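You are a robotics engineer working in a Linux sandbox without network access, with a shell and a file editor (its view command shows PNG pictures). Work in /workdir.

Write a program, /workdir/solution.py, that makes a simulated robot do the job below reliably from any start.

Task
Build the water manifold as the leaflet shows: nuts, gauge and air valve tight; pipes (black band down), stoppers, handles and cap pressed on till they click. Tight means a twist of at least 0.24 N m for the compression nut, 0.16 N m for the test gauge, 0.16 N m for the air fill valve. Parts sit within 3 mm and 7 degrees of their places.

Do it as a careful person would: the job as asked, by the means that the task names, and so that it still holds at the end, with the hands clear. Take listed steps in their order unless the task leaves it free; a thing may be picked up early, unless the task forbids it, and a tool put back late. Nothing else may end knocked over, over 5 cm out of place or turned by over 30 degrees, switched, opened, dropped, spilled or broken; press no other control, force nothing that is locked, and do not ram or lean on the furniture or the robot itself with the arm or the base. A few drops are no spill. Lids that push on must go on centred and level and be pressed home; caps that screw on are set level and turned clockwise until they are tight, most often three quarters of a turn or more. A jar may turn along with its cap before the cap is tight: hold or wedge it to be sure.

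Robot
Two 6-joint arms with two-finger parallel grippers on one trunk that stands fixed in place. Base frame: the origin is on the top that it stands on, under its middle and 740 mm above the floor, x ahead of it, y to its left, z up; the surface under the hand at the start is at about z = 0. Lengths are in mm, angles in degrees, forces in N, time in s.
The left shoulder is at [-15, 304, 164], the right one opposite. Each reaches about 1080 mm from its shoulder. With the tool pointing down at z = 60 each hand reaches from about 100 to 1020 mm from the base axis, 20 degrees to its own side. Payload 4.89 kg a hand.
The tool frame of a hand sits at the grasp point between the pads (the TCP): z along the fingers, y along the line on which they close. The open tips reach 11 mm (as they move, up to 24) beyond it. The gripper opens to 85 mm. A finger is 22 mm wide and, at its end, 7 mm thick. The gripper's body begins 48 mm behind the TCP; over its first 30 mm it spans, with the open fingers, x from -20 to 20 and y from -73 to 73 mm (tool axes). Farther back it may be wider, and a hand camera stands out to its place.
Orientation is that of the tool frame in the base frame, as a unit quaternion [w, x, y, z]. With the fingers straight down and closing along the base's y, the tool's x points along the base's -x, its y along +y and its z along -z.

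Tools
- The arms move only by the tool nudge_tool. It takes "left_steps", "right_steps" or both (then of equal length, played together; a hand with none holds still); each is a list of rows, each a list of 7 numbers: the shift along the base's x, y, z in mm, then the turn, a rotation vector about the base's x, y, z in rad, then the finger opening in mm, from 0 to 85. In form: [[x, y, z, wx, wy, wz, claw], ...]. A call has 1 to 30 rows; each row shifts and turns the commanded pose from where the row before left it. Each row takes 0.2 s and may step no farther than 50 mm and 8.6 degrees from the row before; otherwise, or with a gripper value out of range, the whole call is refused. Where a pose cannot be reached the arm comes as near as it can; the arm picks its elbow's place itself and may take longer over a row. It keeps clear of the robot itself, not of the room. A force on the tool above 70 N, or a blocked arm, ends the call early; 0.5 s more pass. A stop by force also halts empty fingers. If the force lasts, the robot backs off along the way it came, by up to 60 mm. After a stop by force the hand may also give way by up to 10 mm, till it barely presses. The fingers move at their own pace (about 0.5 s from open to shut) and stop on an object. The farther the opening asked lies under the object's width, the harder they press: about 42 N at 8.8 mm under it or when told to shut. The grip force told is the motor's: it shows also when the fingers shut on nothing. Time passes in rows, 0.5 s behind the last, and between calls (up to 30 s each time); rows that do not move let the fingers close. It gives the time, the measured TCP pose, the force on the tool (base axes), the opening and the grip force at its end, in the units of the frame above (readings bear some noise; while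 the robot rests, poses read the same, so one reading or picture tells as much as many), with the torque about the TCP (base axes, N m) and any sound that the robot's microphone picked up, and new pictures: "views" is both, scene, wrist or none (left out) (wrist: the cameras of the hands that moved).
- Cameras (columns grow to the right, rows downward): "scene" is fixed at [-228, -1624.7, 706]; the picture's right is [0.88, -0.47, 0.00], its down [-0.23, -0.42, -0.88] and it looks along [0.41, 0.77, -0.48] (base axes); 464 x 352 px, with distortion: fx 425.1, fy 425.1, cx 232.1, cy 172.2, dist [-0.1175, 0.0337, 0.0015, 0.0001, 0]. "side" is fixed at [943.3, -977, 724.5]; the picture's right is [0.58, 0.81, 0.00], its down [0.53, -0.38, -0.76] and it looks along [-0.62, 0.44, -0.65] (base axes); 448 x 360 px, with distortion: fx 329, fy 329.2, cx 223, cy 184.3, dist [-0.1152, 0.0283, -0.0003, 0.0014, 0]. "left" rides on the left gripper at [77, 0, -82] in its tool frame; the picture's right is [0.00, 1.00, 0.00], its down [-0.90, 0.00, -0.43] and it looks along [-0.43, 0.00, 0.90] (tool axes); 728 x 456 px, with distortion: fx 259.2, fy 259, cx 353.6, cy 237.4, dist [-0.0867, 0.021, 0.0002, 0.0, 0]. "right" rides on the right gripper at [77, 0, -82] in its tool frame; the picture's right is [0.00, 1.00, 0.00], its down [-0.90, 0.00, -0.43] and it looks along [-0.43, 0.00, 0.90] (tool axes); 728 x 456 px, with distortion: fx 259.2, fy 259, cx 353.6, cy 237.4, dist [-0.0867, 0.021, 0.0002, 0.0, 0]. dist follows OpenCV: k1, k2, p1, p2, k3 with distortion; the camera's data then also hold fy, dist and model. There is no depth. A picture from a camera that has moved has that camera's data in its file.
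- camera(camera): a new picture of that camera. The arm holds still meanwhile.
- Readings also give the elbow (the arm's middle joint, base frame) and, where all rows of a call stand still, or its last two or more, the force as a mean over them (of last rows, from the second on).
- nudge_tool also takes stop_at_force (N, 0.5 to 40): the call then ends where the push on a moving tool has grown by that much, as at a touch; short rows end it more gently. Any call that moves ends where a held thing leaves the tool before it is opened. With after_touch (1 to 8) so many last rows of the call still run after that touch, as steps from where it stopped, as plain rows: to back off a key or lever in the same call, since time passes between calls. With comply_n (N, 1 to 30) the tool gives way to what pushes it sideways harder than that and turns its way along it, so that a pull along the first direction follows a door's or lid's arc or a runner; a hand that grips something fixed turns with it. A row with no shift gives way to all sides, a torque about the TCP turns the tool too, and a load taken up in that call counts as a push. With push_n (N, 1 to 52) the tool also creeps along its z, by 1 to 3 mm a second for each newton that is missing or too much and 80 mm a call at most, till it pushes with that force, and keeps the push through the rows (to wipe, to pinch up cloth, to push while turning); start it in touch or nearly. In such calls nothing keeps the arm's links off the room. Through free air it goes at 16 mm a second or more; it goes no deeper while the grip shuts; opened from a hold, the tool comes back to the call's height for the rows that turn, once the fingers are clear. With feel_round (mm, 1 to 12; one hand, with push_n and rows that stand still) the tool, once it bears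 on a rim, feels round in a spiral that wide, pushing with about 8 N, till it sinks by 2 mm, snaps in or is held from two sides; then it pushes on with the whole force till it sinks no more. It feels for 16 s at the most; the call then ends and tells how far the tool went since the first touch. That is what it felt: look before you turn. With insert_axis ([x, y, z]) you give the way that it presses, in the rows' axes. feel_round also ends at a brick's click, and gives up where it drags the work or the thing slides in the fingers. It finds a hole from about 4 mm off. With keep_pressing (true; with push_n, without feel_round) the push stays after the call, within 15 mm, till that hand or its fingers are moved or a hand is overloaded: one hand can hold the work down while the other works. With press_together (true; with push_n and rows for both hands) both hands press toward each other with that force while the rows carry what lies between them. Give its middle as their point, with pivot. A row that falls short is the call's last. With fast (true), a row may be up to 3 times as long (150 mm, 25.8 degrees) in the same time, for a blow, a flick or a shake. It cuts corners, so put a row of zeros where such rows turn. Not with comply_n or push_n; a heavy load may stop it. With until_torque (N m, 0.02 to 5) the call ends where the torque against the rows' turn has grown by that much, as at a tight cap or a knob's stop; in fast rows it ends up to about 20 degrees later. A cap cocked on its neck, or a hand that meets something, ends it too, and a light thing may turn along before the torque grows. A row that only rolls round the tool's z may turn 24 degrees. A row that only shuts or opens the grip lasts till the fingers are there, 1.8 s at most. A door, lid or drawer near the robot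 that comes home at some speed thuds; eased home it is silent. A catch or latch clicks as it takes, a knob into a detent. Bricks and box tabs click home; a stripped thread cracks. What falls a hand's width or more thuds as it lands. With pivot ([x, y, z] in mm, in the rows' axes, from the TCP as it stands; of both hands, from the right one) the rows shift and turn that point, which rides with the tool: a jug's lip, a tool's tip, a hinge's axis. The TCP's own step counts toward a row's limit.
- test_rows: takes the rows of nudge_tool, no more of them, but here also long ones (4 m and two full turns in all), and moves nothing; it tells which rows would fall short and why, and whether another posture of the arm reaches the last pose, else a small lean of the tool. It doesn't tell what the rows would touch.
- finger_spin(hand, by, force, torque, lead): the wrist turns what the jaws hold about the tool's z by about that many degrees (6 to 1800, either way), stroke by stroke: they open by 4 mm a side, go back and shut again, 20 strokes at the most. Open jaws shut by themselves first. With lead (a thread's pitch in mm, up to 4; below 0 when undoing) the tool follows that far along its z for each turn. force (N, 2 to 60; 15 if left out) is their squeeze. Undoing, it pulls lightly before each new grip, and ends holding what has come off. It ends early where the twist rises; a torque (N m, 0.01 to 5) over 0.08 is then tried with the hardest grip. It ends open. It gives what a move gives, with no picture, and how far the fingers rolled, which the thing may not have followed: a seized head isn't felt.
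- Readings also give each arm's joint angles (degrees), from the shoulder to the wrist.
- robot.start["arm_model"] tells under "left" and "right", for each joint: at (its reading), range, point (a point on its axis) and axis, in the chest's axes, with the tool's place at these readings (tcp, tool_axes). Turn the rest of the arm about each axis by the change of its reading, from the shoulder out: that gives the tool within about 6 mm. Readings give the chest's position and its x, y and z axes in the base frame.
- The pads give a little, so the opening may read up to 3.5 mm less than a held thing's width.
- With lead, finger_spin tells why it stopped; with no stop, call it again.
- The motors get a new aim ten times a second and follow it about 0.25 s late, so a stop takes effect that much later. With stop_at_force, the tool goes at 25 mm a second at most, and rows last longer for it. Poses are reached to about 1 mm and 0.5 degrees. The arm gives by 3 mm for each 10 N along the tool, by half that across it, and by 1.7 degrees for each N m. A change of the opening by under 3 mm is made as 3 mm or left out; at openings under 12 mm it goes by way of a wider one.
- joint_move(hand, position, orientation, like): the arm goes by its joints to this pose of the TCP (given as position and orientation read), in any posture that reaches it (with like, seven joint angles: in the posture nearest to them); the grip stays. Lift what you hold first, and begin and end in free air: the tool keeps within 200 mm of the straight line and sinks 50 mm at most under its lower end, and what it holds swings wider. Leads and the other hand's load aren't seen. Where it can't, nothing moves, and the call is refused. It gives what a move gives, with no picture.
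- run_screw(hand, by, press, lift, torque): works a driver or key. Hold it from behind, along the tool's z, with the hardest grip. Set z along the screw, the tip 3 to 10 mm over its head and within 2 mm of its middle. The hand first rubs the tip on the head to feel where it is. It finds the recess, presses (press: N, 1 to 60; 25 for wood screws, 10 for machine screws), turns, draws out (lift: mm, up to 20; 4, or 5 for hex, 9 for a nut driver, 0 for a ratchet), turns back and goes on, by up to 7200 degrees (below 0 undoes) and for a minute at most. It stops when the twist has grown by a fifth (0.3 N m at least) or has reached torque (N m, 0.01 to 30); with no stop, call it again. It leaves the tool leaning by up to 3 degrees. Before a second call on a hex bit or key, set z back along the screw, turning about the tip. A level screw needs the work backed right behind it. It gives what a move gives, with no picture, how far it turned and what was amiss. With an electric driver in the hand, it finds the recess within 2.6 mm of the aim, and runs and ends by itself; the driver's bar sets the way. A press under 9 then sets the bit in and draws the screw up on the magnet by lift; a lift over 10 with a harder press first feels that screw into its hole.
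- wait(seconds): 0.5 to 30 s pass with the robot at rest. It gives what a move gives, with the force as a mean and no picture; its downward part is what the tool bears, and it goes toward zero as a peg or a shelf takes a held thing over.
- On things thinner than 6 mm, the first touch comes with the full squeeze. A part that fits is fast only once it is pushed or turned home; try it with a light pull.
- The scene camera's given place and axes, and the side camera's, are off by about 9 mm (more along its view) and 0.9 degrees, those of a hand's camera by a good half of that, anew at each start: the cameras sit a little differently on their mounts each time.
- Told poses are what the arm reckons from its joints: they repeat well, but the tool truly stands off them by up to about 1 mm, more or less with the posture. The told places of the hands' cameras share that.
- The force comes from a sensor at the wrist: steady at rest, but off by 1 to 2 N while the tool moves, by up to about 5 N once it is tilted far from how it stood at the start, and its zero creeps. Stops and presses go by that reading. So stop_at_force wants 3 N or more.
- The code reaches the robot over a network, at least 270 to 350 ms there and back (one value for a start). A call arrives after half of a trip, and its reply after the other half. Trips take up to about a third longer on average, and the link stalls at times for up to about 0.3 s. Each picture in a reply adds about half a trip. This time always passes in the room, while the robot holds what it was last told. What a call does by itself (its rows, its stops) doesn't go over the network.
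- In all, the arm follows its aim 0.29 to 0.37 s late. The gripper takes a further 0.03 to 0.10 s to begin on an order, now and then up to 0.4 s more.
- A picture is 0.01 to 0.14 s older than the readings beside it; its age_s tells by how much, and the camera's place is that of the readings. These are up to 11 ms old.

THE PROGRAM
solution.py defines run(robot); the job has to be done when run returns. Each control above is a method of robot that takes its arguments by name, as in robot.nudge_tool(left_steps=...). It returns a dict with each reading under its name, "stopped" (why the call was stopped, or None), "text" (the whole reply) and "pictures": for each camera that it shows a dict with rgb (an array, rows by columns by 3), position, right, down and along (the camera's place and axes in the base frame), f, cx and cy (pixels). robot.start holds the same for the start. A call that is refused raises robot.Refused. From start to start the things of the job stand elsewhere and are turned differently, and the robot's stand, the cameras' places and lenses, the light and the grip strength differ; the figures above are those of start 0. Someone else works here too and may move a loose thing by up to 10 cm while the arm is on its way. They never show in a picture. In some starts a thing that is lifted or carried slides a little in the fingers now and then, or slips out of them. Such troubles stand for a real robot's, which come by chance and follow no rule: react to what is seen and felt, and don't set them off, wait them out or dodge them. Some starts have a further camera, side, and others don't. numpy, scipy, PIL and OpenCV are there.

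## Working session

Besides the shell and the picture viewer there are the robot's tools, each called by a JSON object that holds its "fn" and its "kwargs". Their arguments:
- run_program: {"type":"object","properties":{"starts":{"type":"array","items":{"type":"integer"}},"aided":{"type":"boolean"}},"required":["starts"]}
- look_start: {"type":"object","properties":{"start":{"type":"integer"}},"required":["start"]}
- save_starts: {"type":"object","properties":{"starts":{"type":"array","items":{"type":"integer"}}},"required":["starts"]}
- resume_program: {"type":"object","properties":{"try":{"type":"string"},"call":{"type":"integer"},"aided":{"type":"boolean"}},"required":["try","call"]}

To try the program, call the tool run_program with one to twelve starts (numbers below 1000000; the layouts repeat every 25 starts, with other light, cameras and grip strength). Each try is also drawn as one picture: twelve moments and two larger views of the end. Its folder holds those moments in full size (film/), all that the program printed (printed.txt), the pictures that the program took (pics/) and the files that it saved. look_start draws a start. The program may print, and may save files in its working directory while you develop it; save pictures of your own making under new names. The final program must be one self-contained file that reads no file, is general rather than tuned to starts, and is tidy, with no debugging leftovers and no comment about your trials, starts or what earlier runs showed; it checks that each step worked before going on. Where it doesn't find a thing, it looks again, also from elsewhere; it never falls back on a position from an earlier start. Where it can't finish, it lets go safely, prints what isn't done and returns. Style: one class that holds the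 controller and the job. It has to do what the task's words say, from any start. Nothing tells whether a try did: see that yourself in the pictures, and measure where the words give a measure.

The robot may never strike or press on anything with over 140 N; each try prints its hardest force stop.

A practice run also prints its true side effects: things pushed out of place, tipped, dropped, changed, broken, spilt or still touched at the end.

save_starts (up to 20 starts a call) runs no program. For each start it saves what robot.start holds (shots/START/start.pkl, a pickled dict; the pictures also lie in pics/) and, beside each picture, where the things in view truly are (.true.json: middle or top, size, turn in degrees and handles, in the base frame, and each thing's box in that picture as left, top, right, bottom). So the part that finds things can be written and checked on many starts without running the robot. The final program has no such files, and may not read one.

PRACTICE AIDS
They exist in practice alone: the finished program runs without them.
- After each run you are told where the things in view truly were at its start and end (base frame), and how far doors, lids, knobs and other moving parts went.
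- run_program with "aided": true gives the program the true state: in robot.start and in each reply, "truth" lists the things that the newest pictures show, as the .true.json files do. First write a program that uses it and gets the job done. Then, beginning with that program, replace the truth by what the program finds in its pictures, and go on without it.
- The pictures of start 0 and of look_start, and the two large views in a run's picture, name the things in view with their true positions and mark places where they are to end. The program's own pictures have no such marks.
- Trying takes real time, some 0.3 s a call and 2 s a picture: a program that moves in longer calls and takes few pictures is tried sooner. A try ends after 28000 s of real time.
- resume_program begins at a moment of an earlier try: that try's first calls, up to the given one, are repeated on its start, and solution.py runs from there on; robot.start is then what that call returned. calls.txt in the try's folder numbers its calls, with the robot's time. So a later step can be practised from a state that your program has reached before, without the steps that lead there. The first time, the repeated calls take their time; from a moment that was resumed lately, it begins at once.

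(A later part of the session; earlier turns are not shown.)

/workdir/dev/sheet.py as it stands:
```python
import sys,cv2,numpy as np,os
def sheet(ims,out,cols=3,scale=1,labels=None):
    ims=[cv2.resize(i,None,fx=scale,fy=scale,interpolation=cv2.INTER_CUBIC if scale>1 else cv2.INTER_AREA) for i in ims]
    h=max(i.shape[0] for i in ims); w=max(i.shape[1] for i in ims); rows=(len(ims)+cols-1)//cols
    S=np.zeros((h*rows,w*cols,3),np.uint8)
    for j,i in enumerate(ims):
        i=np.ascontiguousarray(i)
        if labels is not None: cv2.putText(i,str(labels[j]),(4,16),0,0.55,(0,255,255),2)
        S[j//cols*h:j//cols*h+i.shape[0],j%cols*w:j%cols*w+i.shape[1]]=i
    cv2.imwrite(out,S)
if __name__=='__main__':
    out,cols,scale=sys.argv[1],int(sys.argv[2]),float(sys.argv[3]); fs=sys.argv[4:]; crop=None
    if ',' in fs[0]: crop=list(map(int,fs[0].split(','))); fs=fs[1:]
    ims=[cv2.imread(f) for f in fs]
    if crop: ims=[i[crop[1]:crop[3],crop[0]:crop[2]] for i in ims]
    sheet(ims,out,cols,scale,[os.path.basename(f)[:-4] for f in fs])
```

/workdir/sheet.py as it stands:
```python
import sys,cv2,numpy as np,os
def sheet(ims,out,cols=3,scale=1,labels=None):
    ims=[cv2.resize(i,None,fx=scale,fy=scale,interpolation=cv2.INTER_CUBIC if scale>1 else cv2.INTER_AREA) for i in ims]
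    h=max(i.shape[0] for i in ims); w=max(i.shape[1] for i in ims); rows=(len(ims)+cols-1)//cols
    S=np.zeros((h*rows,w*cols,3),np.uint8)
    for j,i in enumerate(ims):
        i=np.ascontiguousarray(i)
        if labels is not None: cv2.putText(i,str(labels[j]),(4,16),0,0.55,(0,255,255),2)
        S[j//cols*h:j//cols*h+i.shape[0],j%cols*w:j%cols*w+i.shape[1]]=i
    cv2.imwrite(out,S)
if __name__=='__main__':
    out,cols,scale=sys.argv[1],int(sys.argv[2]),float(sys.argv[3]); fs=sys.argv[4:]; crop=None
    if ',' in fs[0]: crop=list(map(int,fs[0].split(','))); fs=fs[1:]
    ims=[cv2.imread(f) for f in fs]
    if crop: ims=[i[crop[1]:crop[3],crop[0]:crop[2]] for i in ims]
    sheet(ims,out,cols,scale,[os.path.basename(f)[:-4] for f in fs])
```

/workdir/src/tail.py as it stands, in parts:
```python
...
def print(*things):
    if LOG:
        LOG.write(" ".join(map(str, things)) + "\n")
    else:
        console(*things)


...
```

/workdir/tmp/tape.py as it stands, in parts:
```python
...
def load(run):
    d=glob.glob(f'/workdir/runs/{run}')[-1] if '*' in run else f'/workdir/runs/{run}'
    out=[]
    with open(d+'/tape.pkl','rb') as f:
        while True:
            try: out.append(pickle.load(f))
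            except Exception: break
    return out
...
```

```bash
cd /workdir; for d in runs/013_start*; do echo "== $d"; grep -E "^DROP|^SKIP|Traceback|Error" $d/log.txt | cut -c1-110 | tr '\n' ';'; echo; done; cat tmp/ls.py; cat tmp/lb.py; cat tmp/tape.py
```

```text
== runs/013_start228
DROP copper ring in row 1 of 9;DROP copper ring in row 6 of 9;DROP brass nut in row 5 of 8;DROP brass nut in row 0 of 11;SKIP blue nut no blue nut is to be found;DROP white handle in row 7 of 21;DROP blue handle in row 0 of 18;
== runs/013_start229
DROP red pipe in row 5 of 6;SKIP red pipe no red pipe is to be found;DROP blue pipe in row 11 of 13;SKIP blue pipe no blue pipe is to be found;DROP copper ring in row 2 of 6;DROP brass nut in row 0 of 7;SKIP white stopper the white stopper could not be made fast;DROP white handle in row 11 of 30;DROP red handle in row 2 of 25;SKIP cap the cap could not be made fast;DROP white gauge in row 4 of 5;SKIP gauge no gauge is to be found;
== runs/013_start230
DROP copper ring in row 7 of 9;DROP brass nut in row 6 of 8;DROP brass nut in row 1 of 18;DROP black stopper in row 12 of 20;SKIP blue stopper no blue stopper is to be found;SKIP white handle there is no room to set the handle down;
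== runs/013_start231
DROP white pipe in row 0 of 6;DROP copper ring in row 3 of 8;DROP copper ring in row 4 of 15;SKIP blue ring no blue ring is to be found;DROP white handle in row 8 of 30;SKIP white handle no white handle is to be found;DROP white gauge in row 12 of 13;SKIP gauge the gauge could not be made fast;
== runs/013_start232
DROP blue pipe in row 7 of 12;DROP brass nut in row 0 of 11;DROP red handle in row 8 of 26;
== runs/013_start233
DROP copper ring in row 2 of 12;SKIP blue ring no blue ring is to be found;DROP brass nut in row 5 of 11;SKIP red nut the red nut could not be made fast;DROP black stopper in row 12 of 13;DROP black stopper in row 16 of 19;SKIP blue stopper no blue stopper is to be found;DROP white handle in row 6 of 29;DROP red handle in row 14 of 30;DROP brass valve in row 9 of 15;SKIP valve no valve is to be found;SKIP gauge no gauge is to be found;
== runs/013_start235
DROP white pipe in row 2 of 7;DROP copper ring in row 8 of 10;SKIP blue ring no blue ring is to be found;DROP brass nut in row 6 of 9;SKIP blue nut no blue nut is to be found;DROP black stopper in row 2 of 17;DROP black stopper in row 5 of 25;SKIP blue stopper no blue stopper is to be found;SKIP white handle no white handle is to be found;DROP red handle in row 18 of 30;SKIP red handle no red handle is to be found;
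== runs/013_start236
DROP red pipe in row 5 of 6;SKIP red pipe no red pipe is to be found;DROP copper ring in row 0 of 7;DROP brass nut in row 5 of 10;DROP black stopper in row 8 of 9;DROP white handle in row 7 of 30;DROP red handle in row 15 of 16;DROP blue handle in row 15 of 20;DROP brass valve in row 10 of 20;SKIP valve no valve is to be found;
== runs/013_start238
DROP blue pipe in row 0 of 10;DROP copper ring in row 10 of 12;SKIP blue ring no blue ring is to be found;DROP brass nut in row 0 of 8;DROP brass nut in row 3 of 7;DROP black stopper in row 7 of 30;SKIP blue stopper no blue stopper is to be found;DROP white handle in row 21 of 27;DROP white gauge in row 4 of 7;
== runs/013_start239
DROP white pipe in row 4 of 6;SKIP white pipe no white pipe is to be found;DROP blue pipe in row 5 of 10;SKIP blue pipe no blue pipe is to be found;DROP copper ring in row 8 of 10;DROP brass nut in row 9 of 12;DROP black stopper in row 8 of 11;DROP red handle in row 9 of 23;SKIP red handle no red handle is to be found;DROP brass valve in row 3 of 12;DROP brass cap in row 6 of 7;DROP white gauge in row 0 of 5;
== runs/013_start240
DROP white pipe in row 5 of 7;SKIP white pipe no white pipe is to be found;DROP blue pipe in row 2 of 10;DROP copper ring in row 6 of 14;DROP black stopper in row 16 of 17;SKIP red stopper the red stopper could not be made fast;DROP black stopper in row 10 of 16;DROP white handle in row 14 of 18;SKIP white handle the white handle could not be made fast;DROP red handle in row 12 of 27;DROP brass valve in row 4 of 12;DROP brass cap in row 3 of 7;DROP white gauge in row 1 of 6;
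== runs/013_start242
DROP red pipe in row 3 of 7;SKIP blue stopper no blue stopper is to be found;DROP white handle in row 3 of 22;DROP blue handle in row 19 of 30;DROP brass cap in row 2 of 8;
import sys,re,glob
def blocks(path):
    L=open(path).read().split('\n'); out=[]; cur=None; t=0
    for i,l in enumerate(L):
        m=re.match(r'\s+#(\d+) t(\d+)',l)
        if m: t=int(m.group(2)); c=int(m.group(1))
        if l.startswith('> complete('): cur=dict(name=l[11:-1],t0=t,lines=[],i=i+1); out.append(cur)
        if cur: cur['lines'].append(l); cur['t1']=t
    return L,out
if __name__=='__main__':
  for d in sorted(glob.glob(f'/workdir/runs/{sys.argv[1]}*')):
    L,B=blocks(d+'/log.txt'); s=[]
    for b in B:
        T='\n'.join(b['lines']); fl=''
        for k,p in (('T','< take = False'),('S','> put_down'),('I','< insert = False'),('L','< lead_home = False'),('B','< bring = None'),('P','> press_home'),('p','< press_home = False'),('G','< tighten = False'),('M','< see_manifold = False'),('N','< best_plan = None'),('R','REACH'),('k','> park'),('F','force on the tool'),('m','< measure = False')):
            n=T.count(p)
            if n: fl+=k+(str(n) if n>1 else '')
        n=b['name'].split(); s.append(f"{n[0][0] if len(n)>1 else ''}{n[-1][:2]}:{b['t1']-b['t0']}{fl}")
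    print(d[-12:],' '.join(s),[l[:90] for l in L if l.startswith(('Stopped','Could'))])
import sys,re
from ls import blocks
run,name=sys.argv[1],sys.argv[2]; a=int(sys.argv[3]) if len(sys.argv)>3 else 0; b=int(sys.argv[4]) if len(sys.argv)>4 else 999
L,B=blocks(f'/workdir/runs/{run}/log.txt' if '_' in run else __import__('glob').glob(f'/workdir/runs/*_start{run}')[-1]+'/log.txt')
for k in B:
    if k['name']==name:
        out=[]
        for l in k['lines']:
            if l.startswith(('> track','< track','> search','< search = True','> measure','< measure = True','> take','> best_plan','< complete','> see_m','< see_manifold = True','> stroke_plan','> lead_home','> insert','> complete','> bring','< take = True','< put_down')): continue
            l=re.sub(r' cpu [\d.]+','',l); l=re.sub(r'mount .*','',l); l=l.replace('stop_at_force','saf').replace('until_torque','ut').replace('feel_round','feel').replace('push_n','push').replace('  ',' ').replace(', ',' ').replace(' -> ',' ').replace('yaw ','y').replace('tilt ','t').replace('gap ','')
            out.append(l[:175])
        print('\n'.join(out[a:b]))
import sys,pickle,time,glob; sys.path[:0]=['/workdir']
import numpy as np,cv2
from mb import *
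from sheet import sheet
def load(run):
    d=glob.glob(f'/workdir/runs/{run}')[-1] if '*' in run else f'/workdir/runs/{run}'
    out=[]
    with open(d+'/tape.pkl','rb') as f:
        while True:
            try: out.append(pickle.load(f))
            except Exception: break
    return out
def decode(p): return {**p,'rgb':cv2.imdecode(p['rgb'],-1)}
def toolpose(r,h): o=r[h+'_orientation']; return pose(r[h+'_position'],0,Rotation.from_quat([*o[1:],o[0]]).as_matrix())
def shots(tape):
    """(call, hand, picture, reading)"""
    r=tape[0][2]; out=[]
    for k,(name,a,reply) in enumerate(tape):
        if name=='nudge_tool': r=reply
        if name=='camera': out.append((k,a['camera'],reply['pictures'][a['camera']],r))
    return out
def view_of(shot,mount=None):
    k,h,p,r=shot; p=decode(p)
    v=make_view(p,np.eye(4) if mount is None else mount,toolpose(r,h),min(85,r[h+'_finger_gap']),18 if mount is None else 5); v.bgr=p['rgb'][...,::-1].copy(); v.call=k
    return v
def overlay(im,view,model,frame,col,step=1.5,zoom=1,corner=(0,0)):
    P,_=visible_edges(model,apply(inv(frame),view.eye[:3,3]),step)
    for p in (project(view,apply(frame,P))-corner+0.5)*zoom-0.5: cv2.circle(im,(int(round(p[0])),int(round(p[1]))),0,col,-1)
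def text(im,s,u,col=(255,255,255),sc=0.4): cv2.putText(im,s,(int(u[0]),int(u[1])),0,sc,col,1,cv2.LINE_AA)
def state(run,name='end.pkl'): return Record(**pickle.load(open(f'/workdir/runs/{run}/{name}','rb')))
f=lambda M:None if M is None else np.round([*M[:2,3],heading(M[:,0])],1)
class Replay:
    replay=True
    class Refused(Exception): pass
    def __init__(s,run): s.tape=load(run); s.k=0; s.start=s.out(s.tape[0][2])
    def out(s,r): r=dict(r); r['pictures']={k:decode(p) for k,p in r['pictures'].items()}; return r
    def next(s,name,a):
        s.k+=1
        if s.k>=len(s.tape): raise SystemExit('tape ends')
        n,b,r=s.tape[s.k]
        if n!=name: raise SystemExit(f'diverged at {s.k}')
        return s.out(r)
    def nudge_tool(s,**a): return s.next('nudge_tool',a)
    def camera(s,**a): return s.next('camera',a)
import json,os
def pic_views(run,mount=None):
    d=f'/workdir/runs/{run}/pics/'; out=[]
    cam=None
    for fn in sorted(glob.glob(d+'*_right.json')):
        p=json.load(open(fn)); p['rgb']=cv2.imread(fn[:-4]+'png')[...,::-1].copy()
        a,_,b=np.linalg.svd(np.array([p[k] for k in('right','down','along')]).T); told=pose(p['position'],0,a@b)
        if cam is None:
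            s=np.sin(np.radians(25.46)); c=np.cos(np.radians(25.46))
            cam=pose([77,0,-82],0,np.array([[0,1,0],[-c,0,-s],[-s,0,c]]).T); continue
        v=make_view(p,np.eye(4) if mount is None else mount,told@inv(cam),85,18 if mount is None else 5); v.bgr=p['rgb'][...,::-1].copy(); v.call=int(os.path.basename(fn)[:3]); out.append(v)
    return out
```

View /workdir/runs/013_start230/film.png

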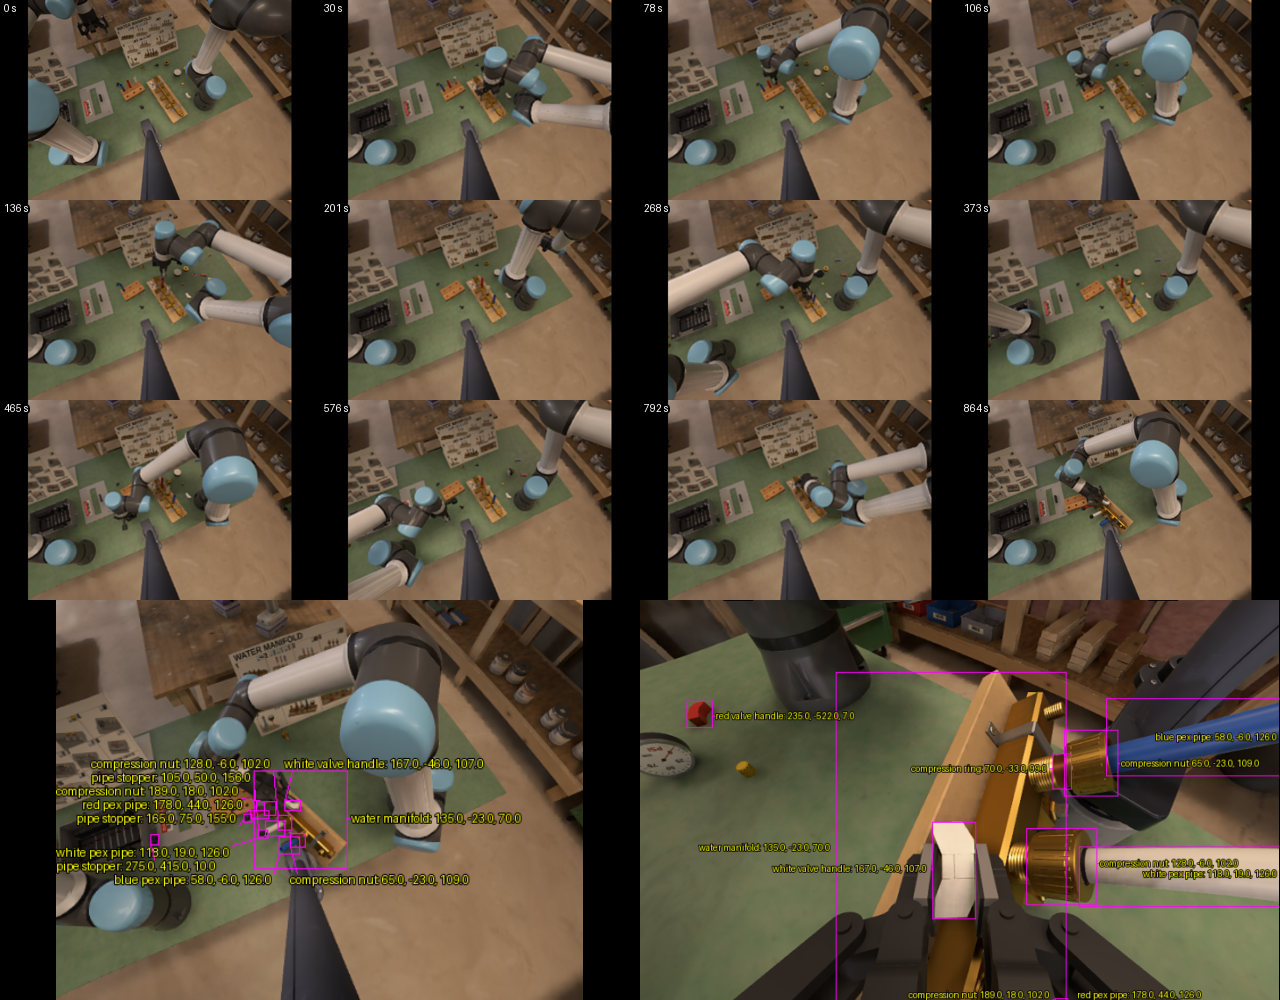

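```bash
cd /workdir/tmp; python3 lb.py 230 "white handle" 0 70
```

```text
< best_plan = plan right direct=False cost=6.5 w=(19.3 19.3) white handle lying [ 135.1 -330.4] dir -75 r338 s1.12 tool [148.0 -327.0 24.9] y15 t55 rest [145.5 -23.3 7.0 y80.0
  #370 t819 r 27r g33 [194.6 -314.2 59.5] y15 t56 33.2 F [2.4 0.9 -1.6] Tz 0.14
  #371 picture
 measured white handle lying [ 135.2 -331.4] dir -76 r172 s1.23
  #372 t821 r 1r g33 [187.2 -317.2 54.0] y15 t56 33.2 F [2.5 0.8 -1.7] Tz 0.12
  #373 t822 r 1r g33 [187.9 -318.6 54.0] y14 t55 33.2 F [1.8 0.9 -2.0] Tz 0.15
  #374 t825 r 11r g33 saf=8 [148.0 -328.8 25.1] y14 t55 33.2 F [2.4 0.4 -1.3] Tz 0.06
  #375 t826 r 1r g0 [148.6 -328.9 25.5] y14 t55 17.5 F [2.3 -0.4 1.3] Tz 0.07
  #376 t827 r 2r g0 [147.5 -327.9 32.9] y14 t55 17.5 F [1.8 -0.6 -2.3] Tz -0.03 REACH .9 -412.7 589.2] right hand out of reach approached as far as the arm can: row 1 (row 1: 
> put_down([145.5 -23.3 7.0 y80.0])
  #377 t831 r 9r g0 [215.6 -124.3 77.5] y65 t55 17.5 F [7.2 -7.8 -3.2] Tz -0.68 STOP stopped in row 9 (right hand): the force on the tool passed its limit at 100 N (the readin
  #378 t833 r 6r g0 [214.4 -39.4 113.0] y72 t55 18.0 F [4.1 -5.5 0.8] Tz -0.51 STOP stopped in row 6 (right hand): the force on the tool passed its limit at 71 N (the reading
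  #379 t834 r 2r g0 [204.9 -33.1 114.7] y73 t56 18.0 F [3.9 -5.7 0.3] Tz -0.45 STOP stopped in row 2 (right hand): the force on the tool passed its limit at 96 N (the reading
  #380 t836 r 2r g0 [202.1 -31.7 115.8] y70 t56 18.0 F [6.3 -8.4 2.8] Tz -0.35 STOP stopped in row 2 (right hand): the force on the tool passed its limit at 76 N (the reading
  #381 t837 r 2r g0 [199.7 -29.0 117.4] y68 t56 18.0 F [7.4 -8.7 4.0] Tz -0.38 STOP stopped in row 2 (right hand): the force on the tool passed its limit at 87 N (the reading
  #382 t838 r 2r g0 [197.5 -25.9 118.9] y66 t56 18.5 F [7.2 -7.1 2.9] Tz -0.42 STOP stopped in row 2 (right hand): the force on the tool passed its limit at 108 N (the readin
  #383 t840 r 5r g0 [194.9 -19.8 120.8] y73 t54 19.2 F [7.8 -2.8 1.8] Tz -0.89 STOP stopped in row 3 (right hand): the force on the tool passed its limit at 95 N (the reading
  #384 t841 r 4r g0 [184.5 -9.4 116.1] y84 t54 18.5 F [4.0 -3.4 5.2] Tz -0.57 STOP stopped in row 4 (right hand): the force on the tool passed its limit at 103 N (the readin
  #385 t842 r 3r g0 [181.9 -5.5 114.8] y87 t55 18.5 F [5.9 -4.8 2.1] Tz -0.47 STOP stopped in row 3 (right hand): the force on the tool passed its limit at 75 N (the reading
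  #386 t844 r 6r g0 [182.9 -16.3 114.4] y74 t55 18.5 F [7.3 -6.5 4.3] Tz -0.28 STOP stopped in row 4 (right hand): the force on the tool passed its limit at 86 N (the reading
  #387 t846 r 5r g0 [183.2 -20.6 113.7] y64 t56 18.5 F [7.3 -6.1 5.8] Tz -0.24 STOP stopped in row 4 (right hand): the force on the tool passed its limit at 93 N (the reading
  #388 t847 r 4r g0 [182.4 -22.1 113.7] y57 t56 18.5 F [6.3 -4.0 7.4] Tz -0.25 STOP stopped in row 3 (right hand): the force on the tool passed its limit at 102 N (the readin
SKIP white handle there is no room to set the handle down
> put_down()
  #389 t849 r 2r g0 [181.6 -20.4 113.9] y58 t57 18.5 F [6.6 -4.4 4.0] Tz -0.29 STOP stopped in row 2 (right hand): the force on the tool passed its limit at 74 N (the reading
  #390 t850 r 2r g0 [181.0 -19.1 113.8] y59 t58 18.5 F [6.6 -4.8 5.1] Tz -0.24 STOP stopped in row 2 (right hand): the force on the tool passed its limit at 72 N (the reading
  #391 t851 r 2r g0 [180.5 -17.5 113.9] y60 t58 18.5 F [7.3 -4.8 5.3] Tz -0.37 STOP stopped in row 2 (right hand): the force on the tool passed its limit at 77 N (the reading
  #392 t853 r 3r g0 [177.9 -17.8 113.1] y69 t59 18.5 F [7.0 -5.2 4.1] Tz -0.24 STOP stopped in row 3 (right hand): the force on the tool passed its limit at 101 N (the readin
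  #393 t854 r 2r g0 [177.4 -17.0 113.1] y71 t58 18.5 F [7.2 -4.4 5.2] Tz -0.44 STOP stopped in row 2 (right hand): the force on the tool passed its limit at 76 N (the reading
  #394 t855 r 2r g0 [176.3 -17.1 113.5] y73 t58 18.5 F [7.8 -4.6 6.1] Tz -0.37 STOP stopped in row 2 (right hand): the force on the tool passed its limit at 84 N (the reading
  #395 t857 r 5r g0 [177.1 -23.2 112.3] y63 t58 18.5 F [5.6 -6.0 8.9] Tz -0.21 STOP stopped in row 4 (right hand): the force on the tool passed its limit at 90 N (the reading
  #396 t858 r 3r g0 [176.4 -23.9 112.9] y58 t58 18.5 F [5.0 -4.3 1.0] Tz -0.28 STOP stopped in row 3 (right hand): the force on the tool passed its limit at 93 N (the reading
  #397 t860 r 3r g0 [176.4 -26.1 112.8] y56 t57 18.5 F [3.2 -7.1 6.6] Tz -0.25 STOP stopped in row 3 (right hand): the force on the tool passed its limit at 105 N (the readin
  #398 t861 r 5r g0 [175.8 -33.6 112.6] y52 t54 18.5 F [4.7 -5.4 7.5] Tz -0.11 STOP stopped in row 4 (right hand): the force on the tool passed its limit at 91 N (the reading
  #399 t862 r 4r g0 [175.4 -36.3 112.7] y47 t53 18.5 F [7.4 -3.6 6.5] Tz -0.3 STOP stopped in row 3 (right hand): the force on the tool passed its limit at 100 N (the readin
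  #400 t864 r 4r g0 [175.8 -37.4 113.2] y41 t55 18.5 F [5.8 -5.0 5.7] Tz -0.21 STOP stopped in row 3 (right hand): the force on the tool passed its limit at 97 N (the reading
Could not withdraw: there is no room to set the handle down.
manifold [182.4 -182.0 0.0 y-172.3] rack [357.7 9.6 0.0 y100.5] easel [545.0 -255.0 0.0 y3.0]
   brass cap standing [ 230.4 -339.8] dir -1 r195 s1.23
   white gauge lying [ 288. -432.9] dir 84 r531 s1.15
   red handle lying [ 235.1 -521.6] dir 152 r181 s1.14
   blue handle lying [ 372.5 -550.9] dir 170 r159 s1.19
   brass valve lying [ 465.8 -129.9] dir -170 r236 s1.17
```

```bash
cd /workdir/tmp; python3 - <<'E'
from tape import *
T=load('013_start230')
print(T[376][2]['text'][-900:])
print(T[376][1]); print(T[377][2]['stopped'])
print(T[376][2]['right_joint angles'], T[375][2]['right_joint angles'])
E
grep -c REACH ../runs/013*/log.txt; python3 ls.py 013
```

```text
eft_orientation: [-0.001, 0.976, -0.218, 0.001]
left_contact_force: [-0.7, 0.1, 0.1]
left_torque: [0.0, -0.1, 0.0]
left_finger_gap: 28.0
left_gripper_force: 0.1
left_joint angles: [-155.0, -15.0, 0.0, 95.0, 80.0, 89.9, -0.2]
left_elbow: [163.1, 380.1, 575.0]
right_position: [147.5, -327.9, 32.9]
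right_orientation: [-0.457, -0.111, 0.881, -0.057]
right_contact_force: [1.8, -0.6, -2.3]
right_torque: [-0.05, 0.42, -0.03]
right_finger_gap: 17.5
right_gripper_force: 71.1
right_joint angles: [1.3, 2.7, 0.0, 146.0, 94.6, 100.5, -7.6]
right_elbow: [79.9, -412.7, 589.2]
right hand out of reach, approached as far as the arm can: row 1 (row 1: the arm would meet the robot's body; short by 5.0 mm and 0.0 degrees)
right joints allow a turn about the tool's z of: [0.0, -40.0]
chest position: [0.0, 0.2, 164.0]
chest axes: [[1.0, 0.0, 0.0], [0.0, 1.0, 0.0], [0.0, 0.0, 1.0]]
head pan, tilt: [-23.5, 68.8]
{'right_steps': [[0.0, 0.0, 12.500000000000002, -1.1865076518749974e-18, 1.9973716451068405e-17, 1.6079902822016372e-18, 0.0], [0.0, 0.0, 12.500000000000002, -1.1865076518749974e-18, 1.9973716451068405e-17, 1.6079902822016372e-18, 0.0]]}
stopped in row 9 (right hand): the force on the tool passed its limit at 100 N (the readings are from after the stop); the commanded pose is now the measured one
[1.3, 2.7, 0.0, 146.0, 94.6, 100.5, -7.6] [1.2, 4.5, 0.0, 146.2, 96.5, 100.6, -7.6]
../runs/013_start228/log.txt:0
../runs/013_start229/log.txt:11
../runs/013_start230/log.txt:1
../runs/013_start231/log.txt:0
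../runs/013_start232/log.txt:0
../runs/013_start233/log.txt:0
../runs/013_start235/log.txt:0
../runs/013_start236/log.txt:0
../runs/013_start238/log.txt:1
../runs/013_start239/log.txt:0
../runs/013_start240/log.txt:0
../runs/013_start242/log.txt:0
013_start228 wpi:40PF3 rpi:37PF3 bpi:30F2 wri:42IB rri:50IB bri:29 wnu:34LF rnu:46IB bnu:71IB wst:27F2 rst:30F bst:26F2 wha:106S2IBF2 rha:91T2S2F2 bha:150S3NF2 va:149SMF2 ca:28F ga:29kF ['Could not withdraw: the right arm finds no way to its resting place.']
013_start229 wpi:28F rpi:82IB bpi:122IB wri:59TIB wnu:41IB wst:724N14R8 wha:100S2F2 rha:111S2F2 bha:109S2F3 va:30F ca:674TN13R3k2 ga:99IBk []
013_start230 wpi:31F2 rpi:39PF3 bpi:27F2 wri:27 rri:31F bri:96IBN2kF wnu:46IB rnu:119S2I2L4kF5 bnu:127S4I3B3kF2 wst:40Tm rst:149SIBkF bst:13 wha:53S2RF24 ['Could not withdraw: there is no room to set the handle down.']
013_start231 wpi:65TIBFm rpi:26F bpi:30F wri:101TIB rri:237TS6I4B4F5 bri:14 wnu:26 rnu:40LF bnu:148 wst:58SF rst:50SF2 bst:58SF wha:105S rha:31F bha:33F2 va:51SF ca:27F ga:127T13IBkm13 []
013_start232 wpi:38F2 rpi:46PF3 bpi:86IBPF2 wri:30F rri:29 bri:28 wnu:48IB rnu:27 bnu:184 wst:33F2 rst:62SF bst:64SPF3 wha:63SF3 rha:60SF2 bha:58MF2 va:69SMF ca:29F ga:30kF ['Could not withdraw: the right arm finds no way to its resting place.']
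013_start233 wpi:40TF2m rpi:30F2 bpi:30F2 wri:90IB rri:26 bri:13 wnu:62TIB rnu:438G13 bnu:72SIL2F2 wst:110IBF2 rst:121S2F3 bst:16 wha:51SF2 rha:118S2kF2 bha:73T2MkF2m2 va:183S3IL2M2F2 ga:379TS4I4L8M2kF14m []
013_start235 wpi:62IBPF2 rpi:33F bpi:30F2 wri:23 rri:87IB bri:12 wnu:102S2I2L4F6 rnu:26 bnu:84IB wst:66IBF rst:60SF2 bst:113TSm wha:64Tm rha:90S bha:67SF2 va:148SF2 ca:22 ga:50kF []
013_start236 wpi:34F rpi:83IB bpi:41PF3 wri:26 bri:41IB wnu:99T6IBF5m bnu:28 wst:105TS3F3m bst:71TSPNF2 wha:55SF rha:59SF bha:253TS8I2B2NF8m va:87IB ga:34kF []
013_start238 wpi:33F2 rpi:29F bpi:63IBPF3 wri:40F rri:114ILBRF2 bri:14 wnu:45IB rnu:153 bnu:51IB wst:34F2 rst:61SF bst:92S wha:133TS2Fm rha:184S3k2F2 bha:66SF2 va:50SF ca:37F ga:81IBkF []
013_start239 wpi:88IB rpi:44PF2 bpi:88IB rri:43IB rnu:44IB rst:46SF2 wha:56SF2 rha:108IB bha:128TS2F2 va:56SF ca:53TIBF2 ga:53IBkF []
013_start240 wpi:81IB rpi:26F2 bpi:73IBPF3 rri:49IBF bri:35F rnu:141 bnu:25 rst:934S13I14L26BF37 bst:50IBF2 wha:674SN13 rha:122S2kF bha:120S2kF3 va:116TS3IBF3m ca:46IBF2 ga:45IBkF []
013_start242 wpi:33F rpi:71IBPF2 bpi:30F2 wri:29F rri:26 bri:30 wnu:246 rnu:28 bnu:26 wst:41PF2 rst:41NF bst:16 wha:52IBF rha:58SF2 bha:157T2SNkF va:28F ca:198T3S5I2B2F3 ga:39kF []
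```

```bash
cd /workdir/tmp; python3 lb.py 228 "gauge"; echo; python3 lb.py 228 "white pipe"; echo; python3 lb.py 228 "blue pipe" | tail -8; echo;  python3 lb.py 232 "gauge" | tail -8
```

```text
< best_plan = plan right direct=True cost=0.8 w=(49.5 52) white gauge standing [380.6 -70.2] dir -0 r161 s1.37 tool [380.5 -70.3 47.0] y60 t2
  #451 t1034 r 5r g68 [383.1 -67.2 137.1] y60 t2 68.4 F [-0.8 -0.9 0.0] Tz 0.0
  #452 picture
 measured white gauge standing [380.5 -70.4] dir 1 r223 s1.23
  #453 t1036 r 1r g68 [382.9 -67.8 126.8] y60 t2 68.4 F [-0.6 -0.5 -0.3] Tz 0.01
  #454 t1037 r 1r g68 [381.5 -68.2 127.0] y60 t2 68.4 F [-0.7 -0.9 -0.7] Tz 0.01
  #455 t1042 r 17r g68 saf=8 [380.1 -70.0 47.0] y60 t2 68.4 F [-0.7 -0.7 0.0] Tz 0.02
  #456 t1044 r 1r g0 [380.0 -70.1 47.2] y60 t2 50.4 F [-0.7 -0.1 0.1] Tz 0.01
  #457 t1045 r 2r g0 [379.8 -70.2 72.2] y60 t2 50.4 F [-1.1 -0.8 -2.0] Tz 0.0
  #458 t1047 r 7r g0 [225.2 -288.1 153.8] y58 t2 50.4 F [0.1 -0.4 -2.0] Tz 0.01
  #459 picture
 manifold [219.8 -152.9 0.0 y-92.2] 
  #460 t1049 r 1r g0 [226.8 -288.4 115.8] y58 t1 50.4 F [0.2 -0.9 -1.3] Tz 0.01
< bring = [227.0 -288.2 109.2 y-122.2]
  #461 t1051 r 6r g0 saf=4 [227.4 -288.7 111.2] y58 t1 50.4 F [-1.9 -0.9 -0.1] Tz 0.02 STOP stopped in row 5 (right hand): the force on the tool changed by as much as was aske
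  #462 t1054 r 1r g0 push=8 feel=3 [226.3 -289.1 106.0] y58 t1 50.4 F [-0.4 -0.6 -2.0] Tz -0.03 STOP stopped in row 1 (right hand): it sank and bears again or is held from two
< lead_home = True
  #463 t1056 r 3r g59 [226.5 -287.9 154.1] y58 t1 59.3 F [-0.6 0.1 -0.7] Tz 0.01
< insert = True
> park()
  #464 t1058 r 27r g59 [310.9 -459.5 228.8] y3 t1 59.3 F [-0.1 -0.2 0.0] Tz 0.01 STOP stopped in row 9 (right hand): the arm was blocked (upper arm on something outside); the 
  #465 t1059 r 20r g59 [310.9 -463.9 231.3] y1 t1 59.3 F [0.1 -0.2 -0.6] Tz 0.0 STOP stopped in row 2 (right hand): the arm was blocked (upper arm on something outside); the c
  #466 t1061 r 20r g59 [310.8 -467.4 232.9] y0 t1 59.3 F [-0.6 -0.4 0.5] Tz 0.0 STOP stopped in row 2 (right hand): the arm was blocked (upper arm on something outside); the c
Could not withdraw: the right arm finds no way to its resting place.
manifold [219.8 -152.9 0.0 y-92.2] rack [322.3 111.8 0.0 y70.2] easel [465.0 -110.0 0.0 y3.0]
   brass nut standing [ 37.4 -108.5] dir -4 r178 s1.41


< best_plan = plan right direct=True cost=2.8 w=(15 15) white pipe standing [305.5 64.9] dir 0 r300 s1.30 tool [305.4 64.9 54.0] y45 t2
  #21 t55 r 15r g35 [306.8 67.6 144.0] y45 t2 34.8 F [0.8 -0.5 0.7] Tz -0.01
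  #22 picture
 measured white pipe standing [305.4 64.4] dir -3 r199 s1.30
  #23 t57 r 1r g35 [307.0 66.3 134.3] y45 t2 34.8 F [-0.2 -0.8 0.0] Tz 0.01
  #24 t61 r 17r g35 saf=8 [306.2 64.4 54.3] y45 t2 34.8 F [-0.1 -0.6 0.1] Tz -0.01
  #25 t63 r 1r g0 [305.9 64.4 54.5] y45 t2 16.1 F [0.3 -0.4 0.3] Tz 0.0
  #26 t64 r 4r g0 [305.5 64.2 114.7] y45 t2 16.1 F [0.1 -0.5 -1.2] Tz -0.02
  #27 t67 r 6r g0 [231.9 -153.5 175.1] y58 t2 16.1 F [0.2 -0.4 -0.3] Tz 0.0
  #28 picture
 manifold [219.6 -153.7 0.0 y-92.4] 
  #29 t68 r 1r g0 [232.0 -154.3 136.6] y58 t2 16.1 F [-0.3 -0.1 -0.3] Tz 0.01
< bring = [232.1 -153.9 130.5 y-122.4]
  #30 t72 r 13r g0 saf=4 [232.1 -154.1 115.4] y58 t2 16.1 F [-0.3 -0.2 0.6] Tz 0.01 STOP stopped in row 13 (right hand): the force on the tool changed by as much as was asked;
  #31 t74 r 7r g0 saf=36 [232.2 -153.8 115.3] y58 t2 16.1 F [-1.5 -1.6 3.8] Tz 0.0 STOP stopped in row 7 (right hand): the force on the tool changed by as much as was asked; t
< lead_home = True
  #32 t76 r 3r g22 [232.0 -153.7 208.2] y58 t2 22.3 F [-0.6 -0.6 -1.0] Tz -0.02
< insert = True
> press_home(white pipe)
  #33 t78 r 2r g0 [231.8 -154.2 237.6] y58 t-0 0.0 F [-0.3 0.1 0.5] Tz -0.01
  #34 picture
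 manifold [219.6 -153.7 0.0 y-92.4] 
  #35 t80 r 1r g0 [231.8 -154.6 202.0] y58 t0 0.0 F [0.0 -0.4 0.0] Tz 0.01
  #36 t82 r 9r g0 saf=5 [232.5 -154.2 182.9] y58 t0 0.0 F [-0.8 -0.4 1.0] Tz 0.01 STOP stopped in row 9 (right hand): the force on the tool changed by as much as was asked; th
  #37 t85 r 8r g0 push=52 [234.3 -153.4 181.5] y58 t-0 0.0 F [-5.8 -3.6 52.5] Tz 0.01 HEARD snap
  #38 t86 r 2r g0 [229.8 -155.4 217.6] y58 t0 0.0 F [-0.7 -0.3 -0.8] Tz -0.01
< press_home = True

  #68 t142 r 1r g0 [230.3 -219.1 135.8] y43 t2 14.9 F [0.1 -0.3 0.0] Tz 0.0
< bring = [230.3 -218.6 129.6 y-137.4]
  #69 t144 r 13r g0 saf=4 [230.8 -219.0 127.4] y43 t2 14.9 F [-0.3 -0.1 0.4] Tz 0.01 STOP stopped in row 7 (right hand): the force on the tool changed by as much as was asked;
  #70 t148 r 1r g0 push=8 feel=3 [229.9 -219.1 114.4] y43 t2 14.9 F [-0.2 -0.3 1.0] Tz 0.02 STOP stopped in row 1 (right hand): it sank and bears again or is held from two sid
  #71 t151 r 7r g0 saf=36 [229.7 -218.7 113.0] y43 t2 14.9 F [-3.0 -0.9 -1.8] Tz 0.01 HEARD snap STOP stopped in row 7 (right hand): the force on the tool changed by as much a
< lead_home = True
  #72 t153 r 3r g22 [230.7 -219.0 208.1] y43 t2 22.3 F [-0.5 0.0 -0.9] Tz -0.02
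< insert = True

< insert = True
> park()
  #411 t1032 r 29r g59 [176.3 -235.3 250.9] y-121 t1 59.5 F [-0.4 -0.1 0.5] Tz -0.01 STOP stopped in row 8 (right hand): the arm was blocked (upper arm on something outside); 
  #412 t1033 r 23r g59 [178.2 -236.3 251.4] y-121 t1 59.5 F [-0.7 0.4 0.6] Tz -0.01 STOP stopped in row 2 (right hand): the arm was blocked (upper arm on something outside); t
  #413 t1034 r 23r g59 [181.3 -237.7 252.6] y-121 t1 59.5 F [-0.5 0.4 0.2] Tz 0.0 STOP stopped in row 2 (right hand): the arm was blocked (upper arm on something outside); the
Could not withdraw: the right arm finds no way to its resting place.
manifold [190.7 -196.6 0.0 y-175.8] rack [399.5 118.6 0.0 y106.3] easel [520.0 -130.0 0.0 y1.5]
```

```bash
cd /workdir/tmp; python3 lb.py 233 "red nut" 0 60
```

```text
< best_plan = plan right direct=True cost=1.7 w=(31.3 34) brass nut standing [ 299.2 -258.8] dir -1 r322 s1.16 tool [299.2 -258.7 30.3] y-90 t2
  #171 t360 r 11r g47 [298.9 -260.7 89.8] y-90 t2 47.6 F [-0.4 -0.6 0.5] Tz 0.01
  #172 picture
 measured brass nut standing [ 299.7 -258.6] dir -2 r175 s1.22
  #173 t363 r 1r g47 [299.7 -260.0 79.6] y-90 t2 47.6 F [-0.6 -0.5 0.2] Tz 0.0
  #174 t366 r 11r g47 saf=8 [299.8 -257.7 30.0] y-90 t2 47.6 F [0.0 -0.3 -0.4] Tz 0.01
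  #175 t367 r 1r g0 [299.9 -257.7 30.4] y-90 t2 31.6 F [-1.4 -0.5 1.0] Tz -0.01
  #176 t368 r 2r g0 [299.9 -257.6 54.8] y-90 t2 31.6 F [-0.1 0.0 -1.2] Tz -0.03
  #177 t371 r 10r g0 [264.2 -190.2 233.4] y-41 t2 31.6 F [0.0 0.1 -0.2] Tz 0.01
  #178 picture
 manifold [199.3 -183.2 0.0 y-176.1] 
  #179 t373 r 1r g0 [264.7 -189.6 193.9] y-41 t2 31.6 F [-0.5 0.4 -0.8] Tz 0.02
  #180 t374 r 1r g0 [264.0 -190.5 194.6] y-41 t2 31.6 F [-0.6 -0.1 -0.4] Tz 0.0
< bring = [264.3 -190.6 188.4 y138.9]
  #181 t377 r 9r g0 saf=4 [264.0 -190.1 178.6] y-41 t2 31.6 F [-0.3 -0.3 -0.4] Tz 0.01
  #182 t381 r 14r g0 saf=8 [264.2 -190.3 112.4] y-41 t2 31.6 F [-0.3 -0.2 -0.9] Tz 0.0
< lead_home = True
  #183 t383 r 4r g41 [263.9 -190.3 234.3] y-41 t2 41.6 F [-0.7 -0.2 0.3] Tz -0.02
< insert = True
> tighten(red nut)
< stroke_plan = strokes right t28 centre 362.5 sweep 135
  #184 t386 r 8r g40 [310.0 -189.7 165.4] y2 t28 41.6 F [0.1 -0.7 0.5] Tz -0.06
  #185 picture
 manifold [198.9 -183.3 0.0 y-176.0] 
  #186 t387 r 1r g40 [299.8 -190.0 147.1] y2 t28 41.6 F [-0.3 -0.6 0.5] Tz -0.05
  #187 t389 r 1r g40 [301.1 -189.1 147.5] y3 t28 41.6 F [-0.7 -0.9 0.2] Tz -0.06
  #188 t392 r 13r g40 saf=8 [271.8 -190.6 94.4] y3 t28 41.6 F [0.0 -0.1 0.2] Tz 0.01
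  #189 t395 r 9r g40 [267.5 -183.8 94.4] y70 t28 41.6 F [-0.6 -0.7 -2.3] Tz -0.02
  #190 t400 r 18r g26 ut=0.3 [267.6 -198.8 94.4] y-65 t28 34.0 F [-0.2 0.0 1.6] Tz -0.01
  #191 t404 r 18r g40 [266.6 -184.0 94.1] y70 t28 40.0 F [-0.3 -0.6 -2.1] Tz -0.05
  #192 t409 r 18r g26 ut=0.3 [268.1 -198.4 94.2] y-65 t28 34.0 F [-0.8 -4.1 2.4] Tz -0.03
  #193 t414 r 18r g40 [267.1 -184.1 94.0] y70 t28 40.0 F [-0.2 -0.6 -2.5] Tz -0.05
  #194 t419 r 18r g26 ut=0.3 [268.4 -197.8 93.6] y-65 t28 34.0 F [-1.9 -0.5 2.4] Tz -0.01
  #195 t424 r 18r g40 [267.6 -183.7 92.9] y70 t28 40.0 F [-0.4 0.0 -1.9] Tz -0.01
  #196 t429 r 18r g26 ut=0.3 [268.3 -198.6 92.8] y-65 t28 34.0 F [0.2 -0.9 2.1] Tz -0.02
  #197 t433 r 18r g40 [267.1 -184.2 92.3] y70 t28 40.0 F [-0.5 -0.7 -3.0] Tz -0.02
  #198 t438 r 18r g26 ut=0.3 [267.7 -197.6 92.1] y-65 t28 34.0 F [-0.4 -0.1 1.8] Tz -0.01
  #199 t443 r 18r g40 [266.8 -183.8 91.1] y70 t28 40.0 F [0.3 -0.5 -2.9] Tz -0.09
  #200 t448 r 18r g26 ut=0.3 [268.6 -198.4 91.4] y-65 t28 33.6 F [-2.8 -0.6 2.2] Tz 0.03
  #201 t452 r 18r g40 [267.9 -184.4 91.1] y70 t28 39.6 F [0.4 -0.3 -2.4] Tz -0.08
  #202 t457 r 18r g26 ut=0.3 [266.9 -198.1 91.1] y-65 t28 33.6 F [-0.6 0.2 1.6] Tz -0.04
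  #203 t462 r 18r g40 [266.5 -183.9 89.8] y70 t28 39.6 F [-0.6 -0.4 -2.4] Tz 0.0
  #204 t467 r 18r g26 ut=0.3 [268.5 -197.8 90.0] y-65 t28 33.6 F [-2.0 -2.5 2.9] Tz 0.02
  #205 t472 r 18r g40 [268.0 -183.8 90.0] y70 t28 39.6 F [-0.2 -0.2 -2.4] Tz -0.02
  #206 t476 r 18r g26 ut=0.3 [266.8 -198.8 90.0] y-65 t28 33.6 F [0.4 -1.2 1.5] Tz -0.04
  #207 t481 r 18r g40 [266.3 -183.7 88.6] y70 t28 39.6 F [0.1 -0.7 -2.3] Tz -0.07
  #208 t486 r 18r g26 ut=0.3 [268.7 -198.6 88.6] y-65 t28 33.6 F [-1.8 -0.5 2.6] Tz -0.01
  #209 t490 r 18r g40 [267.6 -184.4 89.3] y70 t28 39.6 F [-0.1 -0.2 -2.8] Tz -0.05
  #210 t495 r 18r g26 ut=0.3 [266.9 -198.3 89.2] y-65 t28 33.6 F [-0.1 -0.3 2.3] Tz -0.01
  #211 t500 r 18r g40 [267.2 -184.4 89.3] y70 t28 39.6 F [-0.2 -0.7 -2.0] Tz -0.06
  #212 t505 r 18r g26 ut=0.3 [267.6 -198.0 89.4] y-65 t28 33.6 F [1.4 -2.9 2.5] Tz -0.05
  #213 t510 r 18r g40 [267.4 -183.6 88.8] y70 t28 39.6 F [-0.4 -1.2 -2.0] Tz -0.06
  #214 t514 r 18r g26 ut=0.3 [267.8 -198.7 88.9] y-65 t28 33.6 F [-0.7 -0.3 1.5] Tz -0.04
  #215 t519 r 18r g40 [266.7 -183.9 88.7] y70 t28 39.6 F [0.1 -0.8 -2.0] Tz -0.07
  #216 t524 r 18r g26 ut=0.3 [268.2 -198.4 88.5] y-65 t28 33.6 F [-0.4 0.1 3.1] Tz -0.01
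  #217 t529 r 18r g40 [267.5 -184.1 89.6] y70 t28 39.6 F [-0.5 -0.3 -1.9] Tz -0.01
  #218 t533 r 18r g26 ut=0.3 [267.2 -198.6 89.8] y-65 t28 33.6 F [-0.4 -0.6 2.7] Tz -0.02
  #219 t538 r 18r g40 [266.8 -184.1 88.6] y70 t28 39.6 F [-0.5 -0.5 -1.9] Tz -0.03
  #220 t543 r 18r g26 ut=0.3 [268.4 -198.2 88.5] y-65 t28 33.6 F [-0.4 -0.9 2.2] Tz -0.02
  #221 t548 r 18r g40 [267.7 -184.5 89.1] y70 t28 39.6 F [0.2 -0.6 -1.7] Tz -0.08
```

```bash
cd /workdir/tmp; grep -h "was blocked" ../runs/*/log.txt | wc -l; grep -c "was blocked" ../runs/*/log.txt | grep -v ":0"; python3 - <<'E'
from tape import *
for run,ks in (('013_start228',(463,464,465,466)),('013_start232',(410,411,412,413))):
    T=load(run)
    for k in ks: r=T[k][2]; print(run,k,r['right_joint angles'],r['right_elbow'],r['left_joint angles'],r['left_elbow'],r['stopped'])
    print(T[0][2]['arm_model']['right']['point'][0],T[0][2]['chest position'], {k:np.round(p['position']) for k,p in T[0][2]['pictures'].items()})
E
```

```text
7
../runs/009_start26/log.txt:1
../runs/013_start228/log.txt:3
../runs/013_start232/log.txt:3
013_start228 463 [1.2, -48.2, 0.0, 145.6, 96.7, 91.3, -56.5] [-257.0, -420.1, 447.0] [-154.9, -15.1, 0.0, 95.1, 80.2, 90.1, 0.1] [163.0, 379.1, 574.1] None
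013_start228 464 [-40.3, -39.4, 0.0, 132.3, 91.8, 90.4, -42.8] [-141.1, -239.8, 491.8] [-154.9, -15.1, 0.0, 95.1, 80.2, 90.1, 0.1] [163.0, 379.1, 574.1] stopped in row 9 (right hand): the arm was blocked (upper arm on something outside); the commanded pose is now the measured one
013_start228 465 [-41.2, -39.3, 0.0, 131.9, 91.6, 90.4, -42.5] [-138.1, -237.2, 493.1] [-154.9, -15.1, 0.0, 95.1, 80.2, 90.1, 0.1] [163.0, 379.1, 574.1] stopped in row 2 (right hand): the arm was blocked (upper arm on something outside); the commanded pose is now the measured one
013_start228 466 [-41.8, -39.2, 0.0, 131.7, 91.5, 90.5, -42.3] [-136.2, -235.9, 493.0] [-154.9, -15.1, 0.0, 95.1, 80.2, 90.1, 0.1] [163.0, 379.1, 574.1] stopped in row 2 (right hand): the arm was blocked (upper arm on something outside); the commanded pose is now the measured one
[60.0, -420.0, 0.0] [0.0, 0.2, 164.0] {'scene': array([542., 759., 346.]), 'right': array([ 445., -203.,  396.]), 'left': array([562., 234., 350.]), 'side': array([ -40., -871.,  709.])}
013_start232 410 [48.2, -55.9, 0.0, 147.3, 93.2, 89.6, 164.2] [-180.1, -677.9, 401.9] [-154.8, -14.9, 0.0, 94.9, 79.9, 90.2, 0.0] [162.0, 380.0, 574.9] None
013_start232 411 [18.5, -49.7, 0.0, 132.1, 83.4, 89.0, 139.5] [-250.1, -515.9, 438.8] [-154.8, -14.9, 0.0, 94.8, 79.9, 90.2, 0.0] [162.0, 380.0, 574.9] stopped in row 8 (right hand): the arm was blocked (upper arm on something outside); the commanded pose is now the measured one
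013_start232 412 [18.1, -49.6, 0.0, 132.0, 83.5, 89.0, 139.1] [-250.1, -513.9, 439.0] [-154.8, -14.9, 0.0, 94.8, 79.9, 90.2, 0.0] [162.0, 380.0, 574.9] stopped in row 2 (right hand): the arm was blocked (upper arm on something outside); the commanded pose is now the measured one
013_start232 413 [17.2, -49.6, 0.0, 131.8, 83.4, 89.0, 138.2] [-251.0, -508.9, 440.2] [-154.8, -14.9, 0.0, 94.8, 79.9, 90.2, 0.0] [162.0, 380.0, 574.9] stopped in row 2 (right hand): the arm was blocked (upper arm on something outside); the commanded pose is now the measured one
[60.0, -420.0, 0.0] [-0.1, -0.0, 164.3] {'scene': array([-96., -27., 833.]), 'right': array([ 336., -825.,  377.]), 'left': array([574., 290., 380.]), 'side': array([ 798., -972.,  880.])}
```

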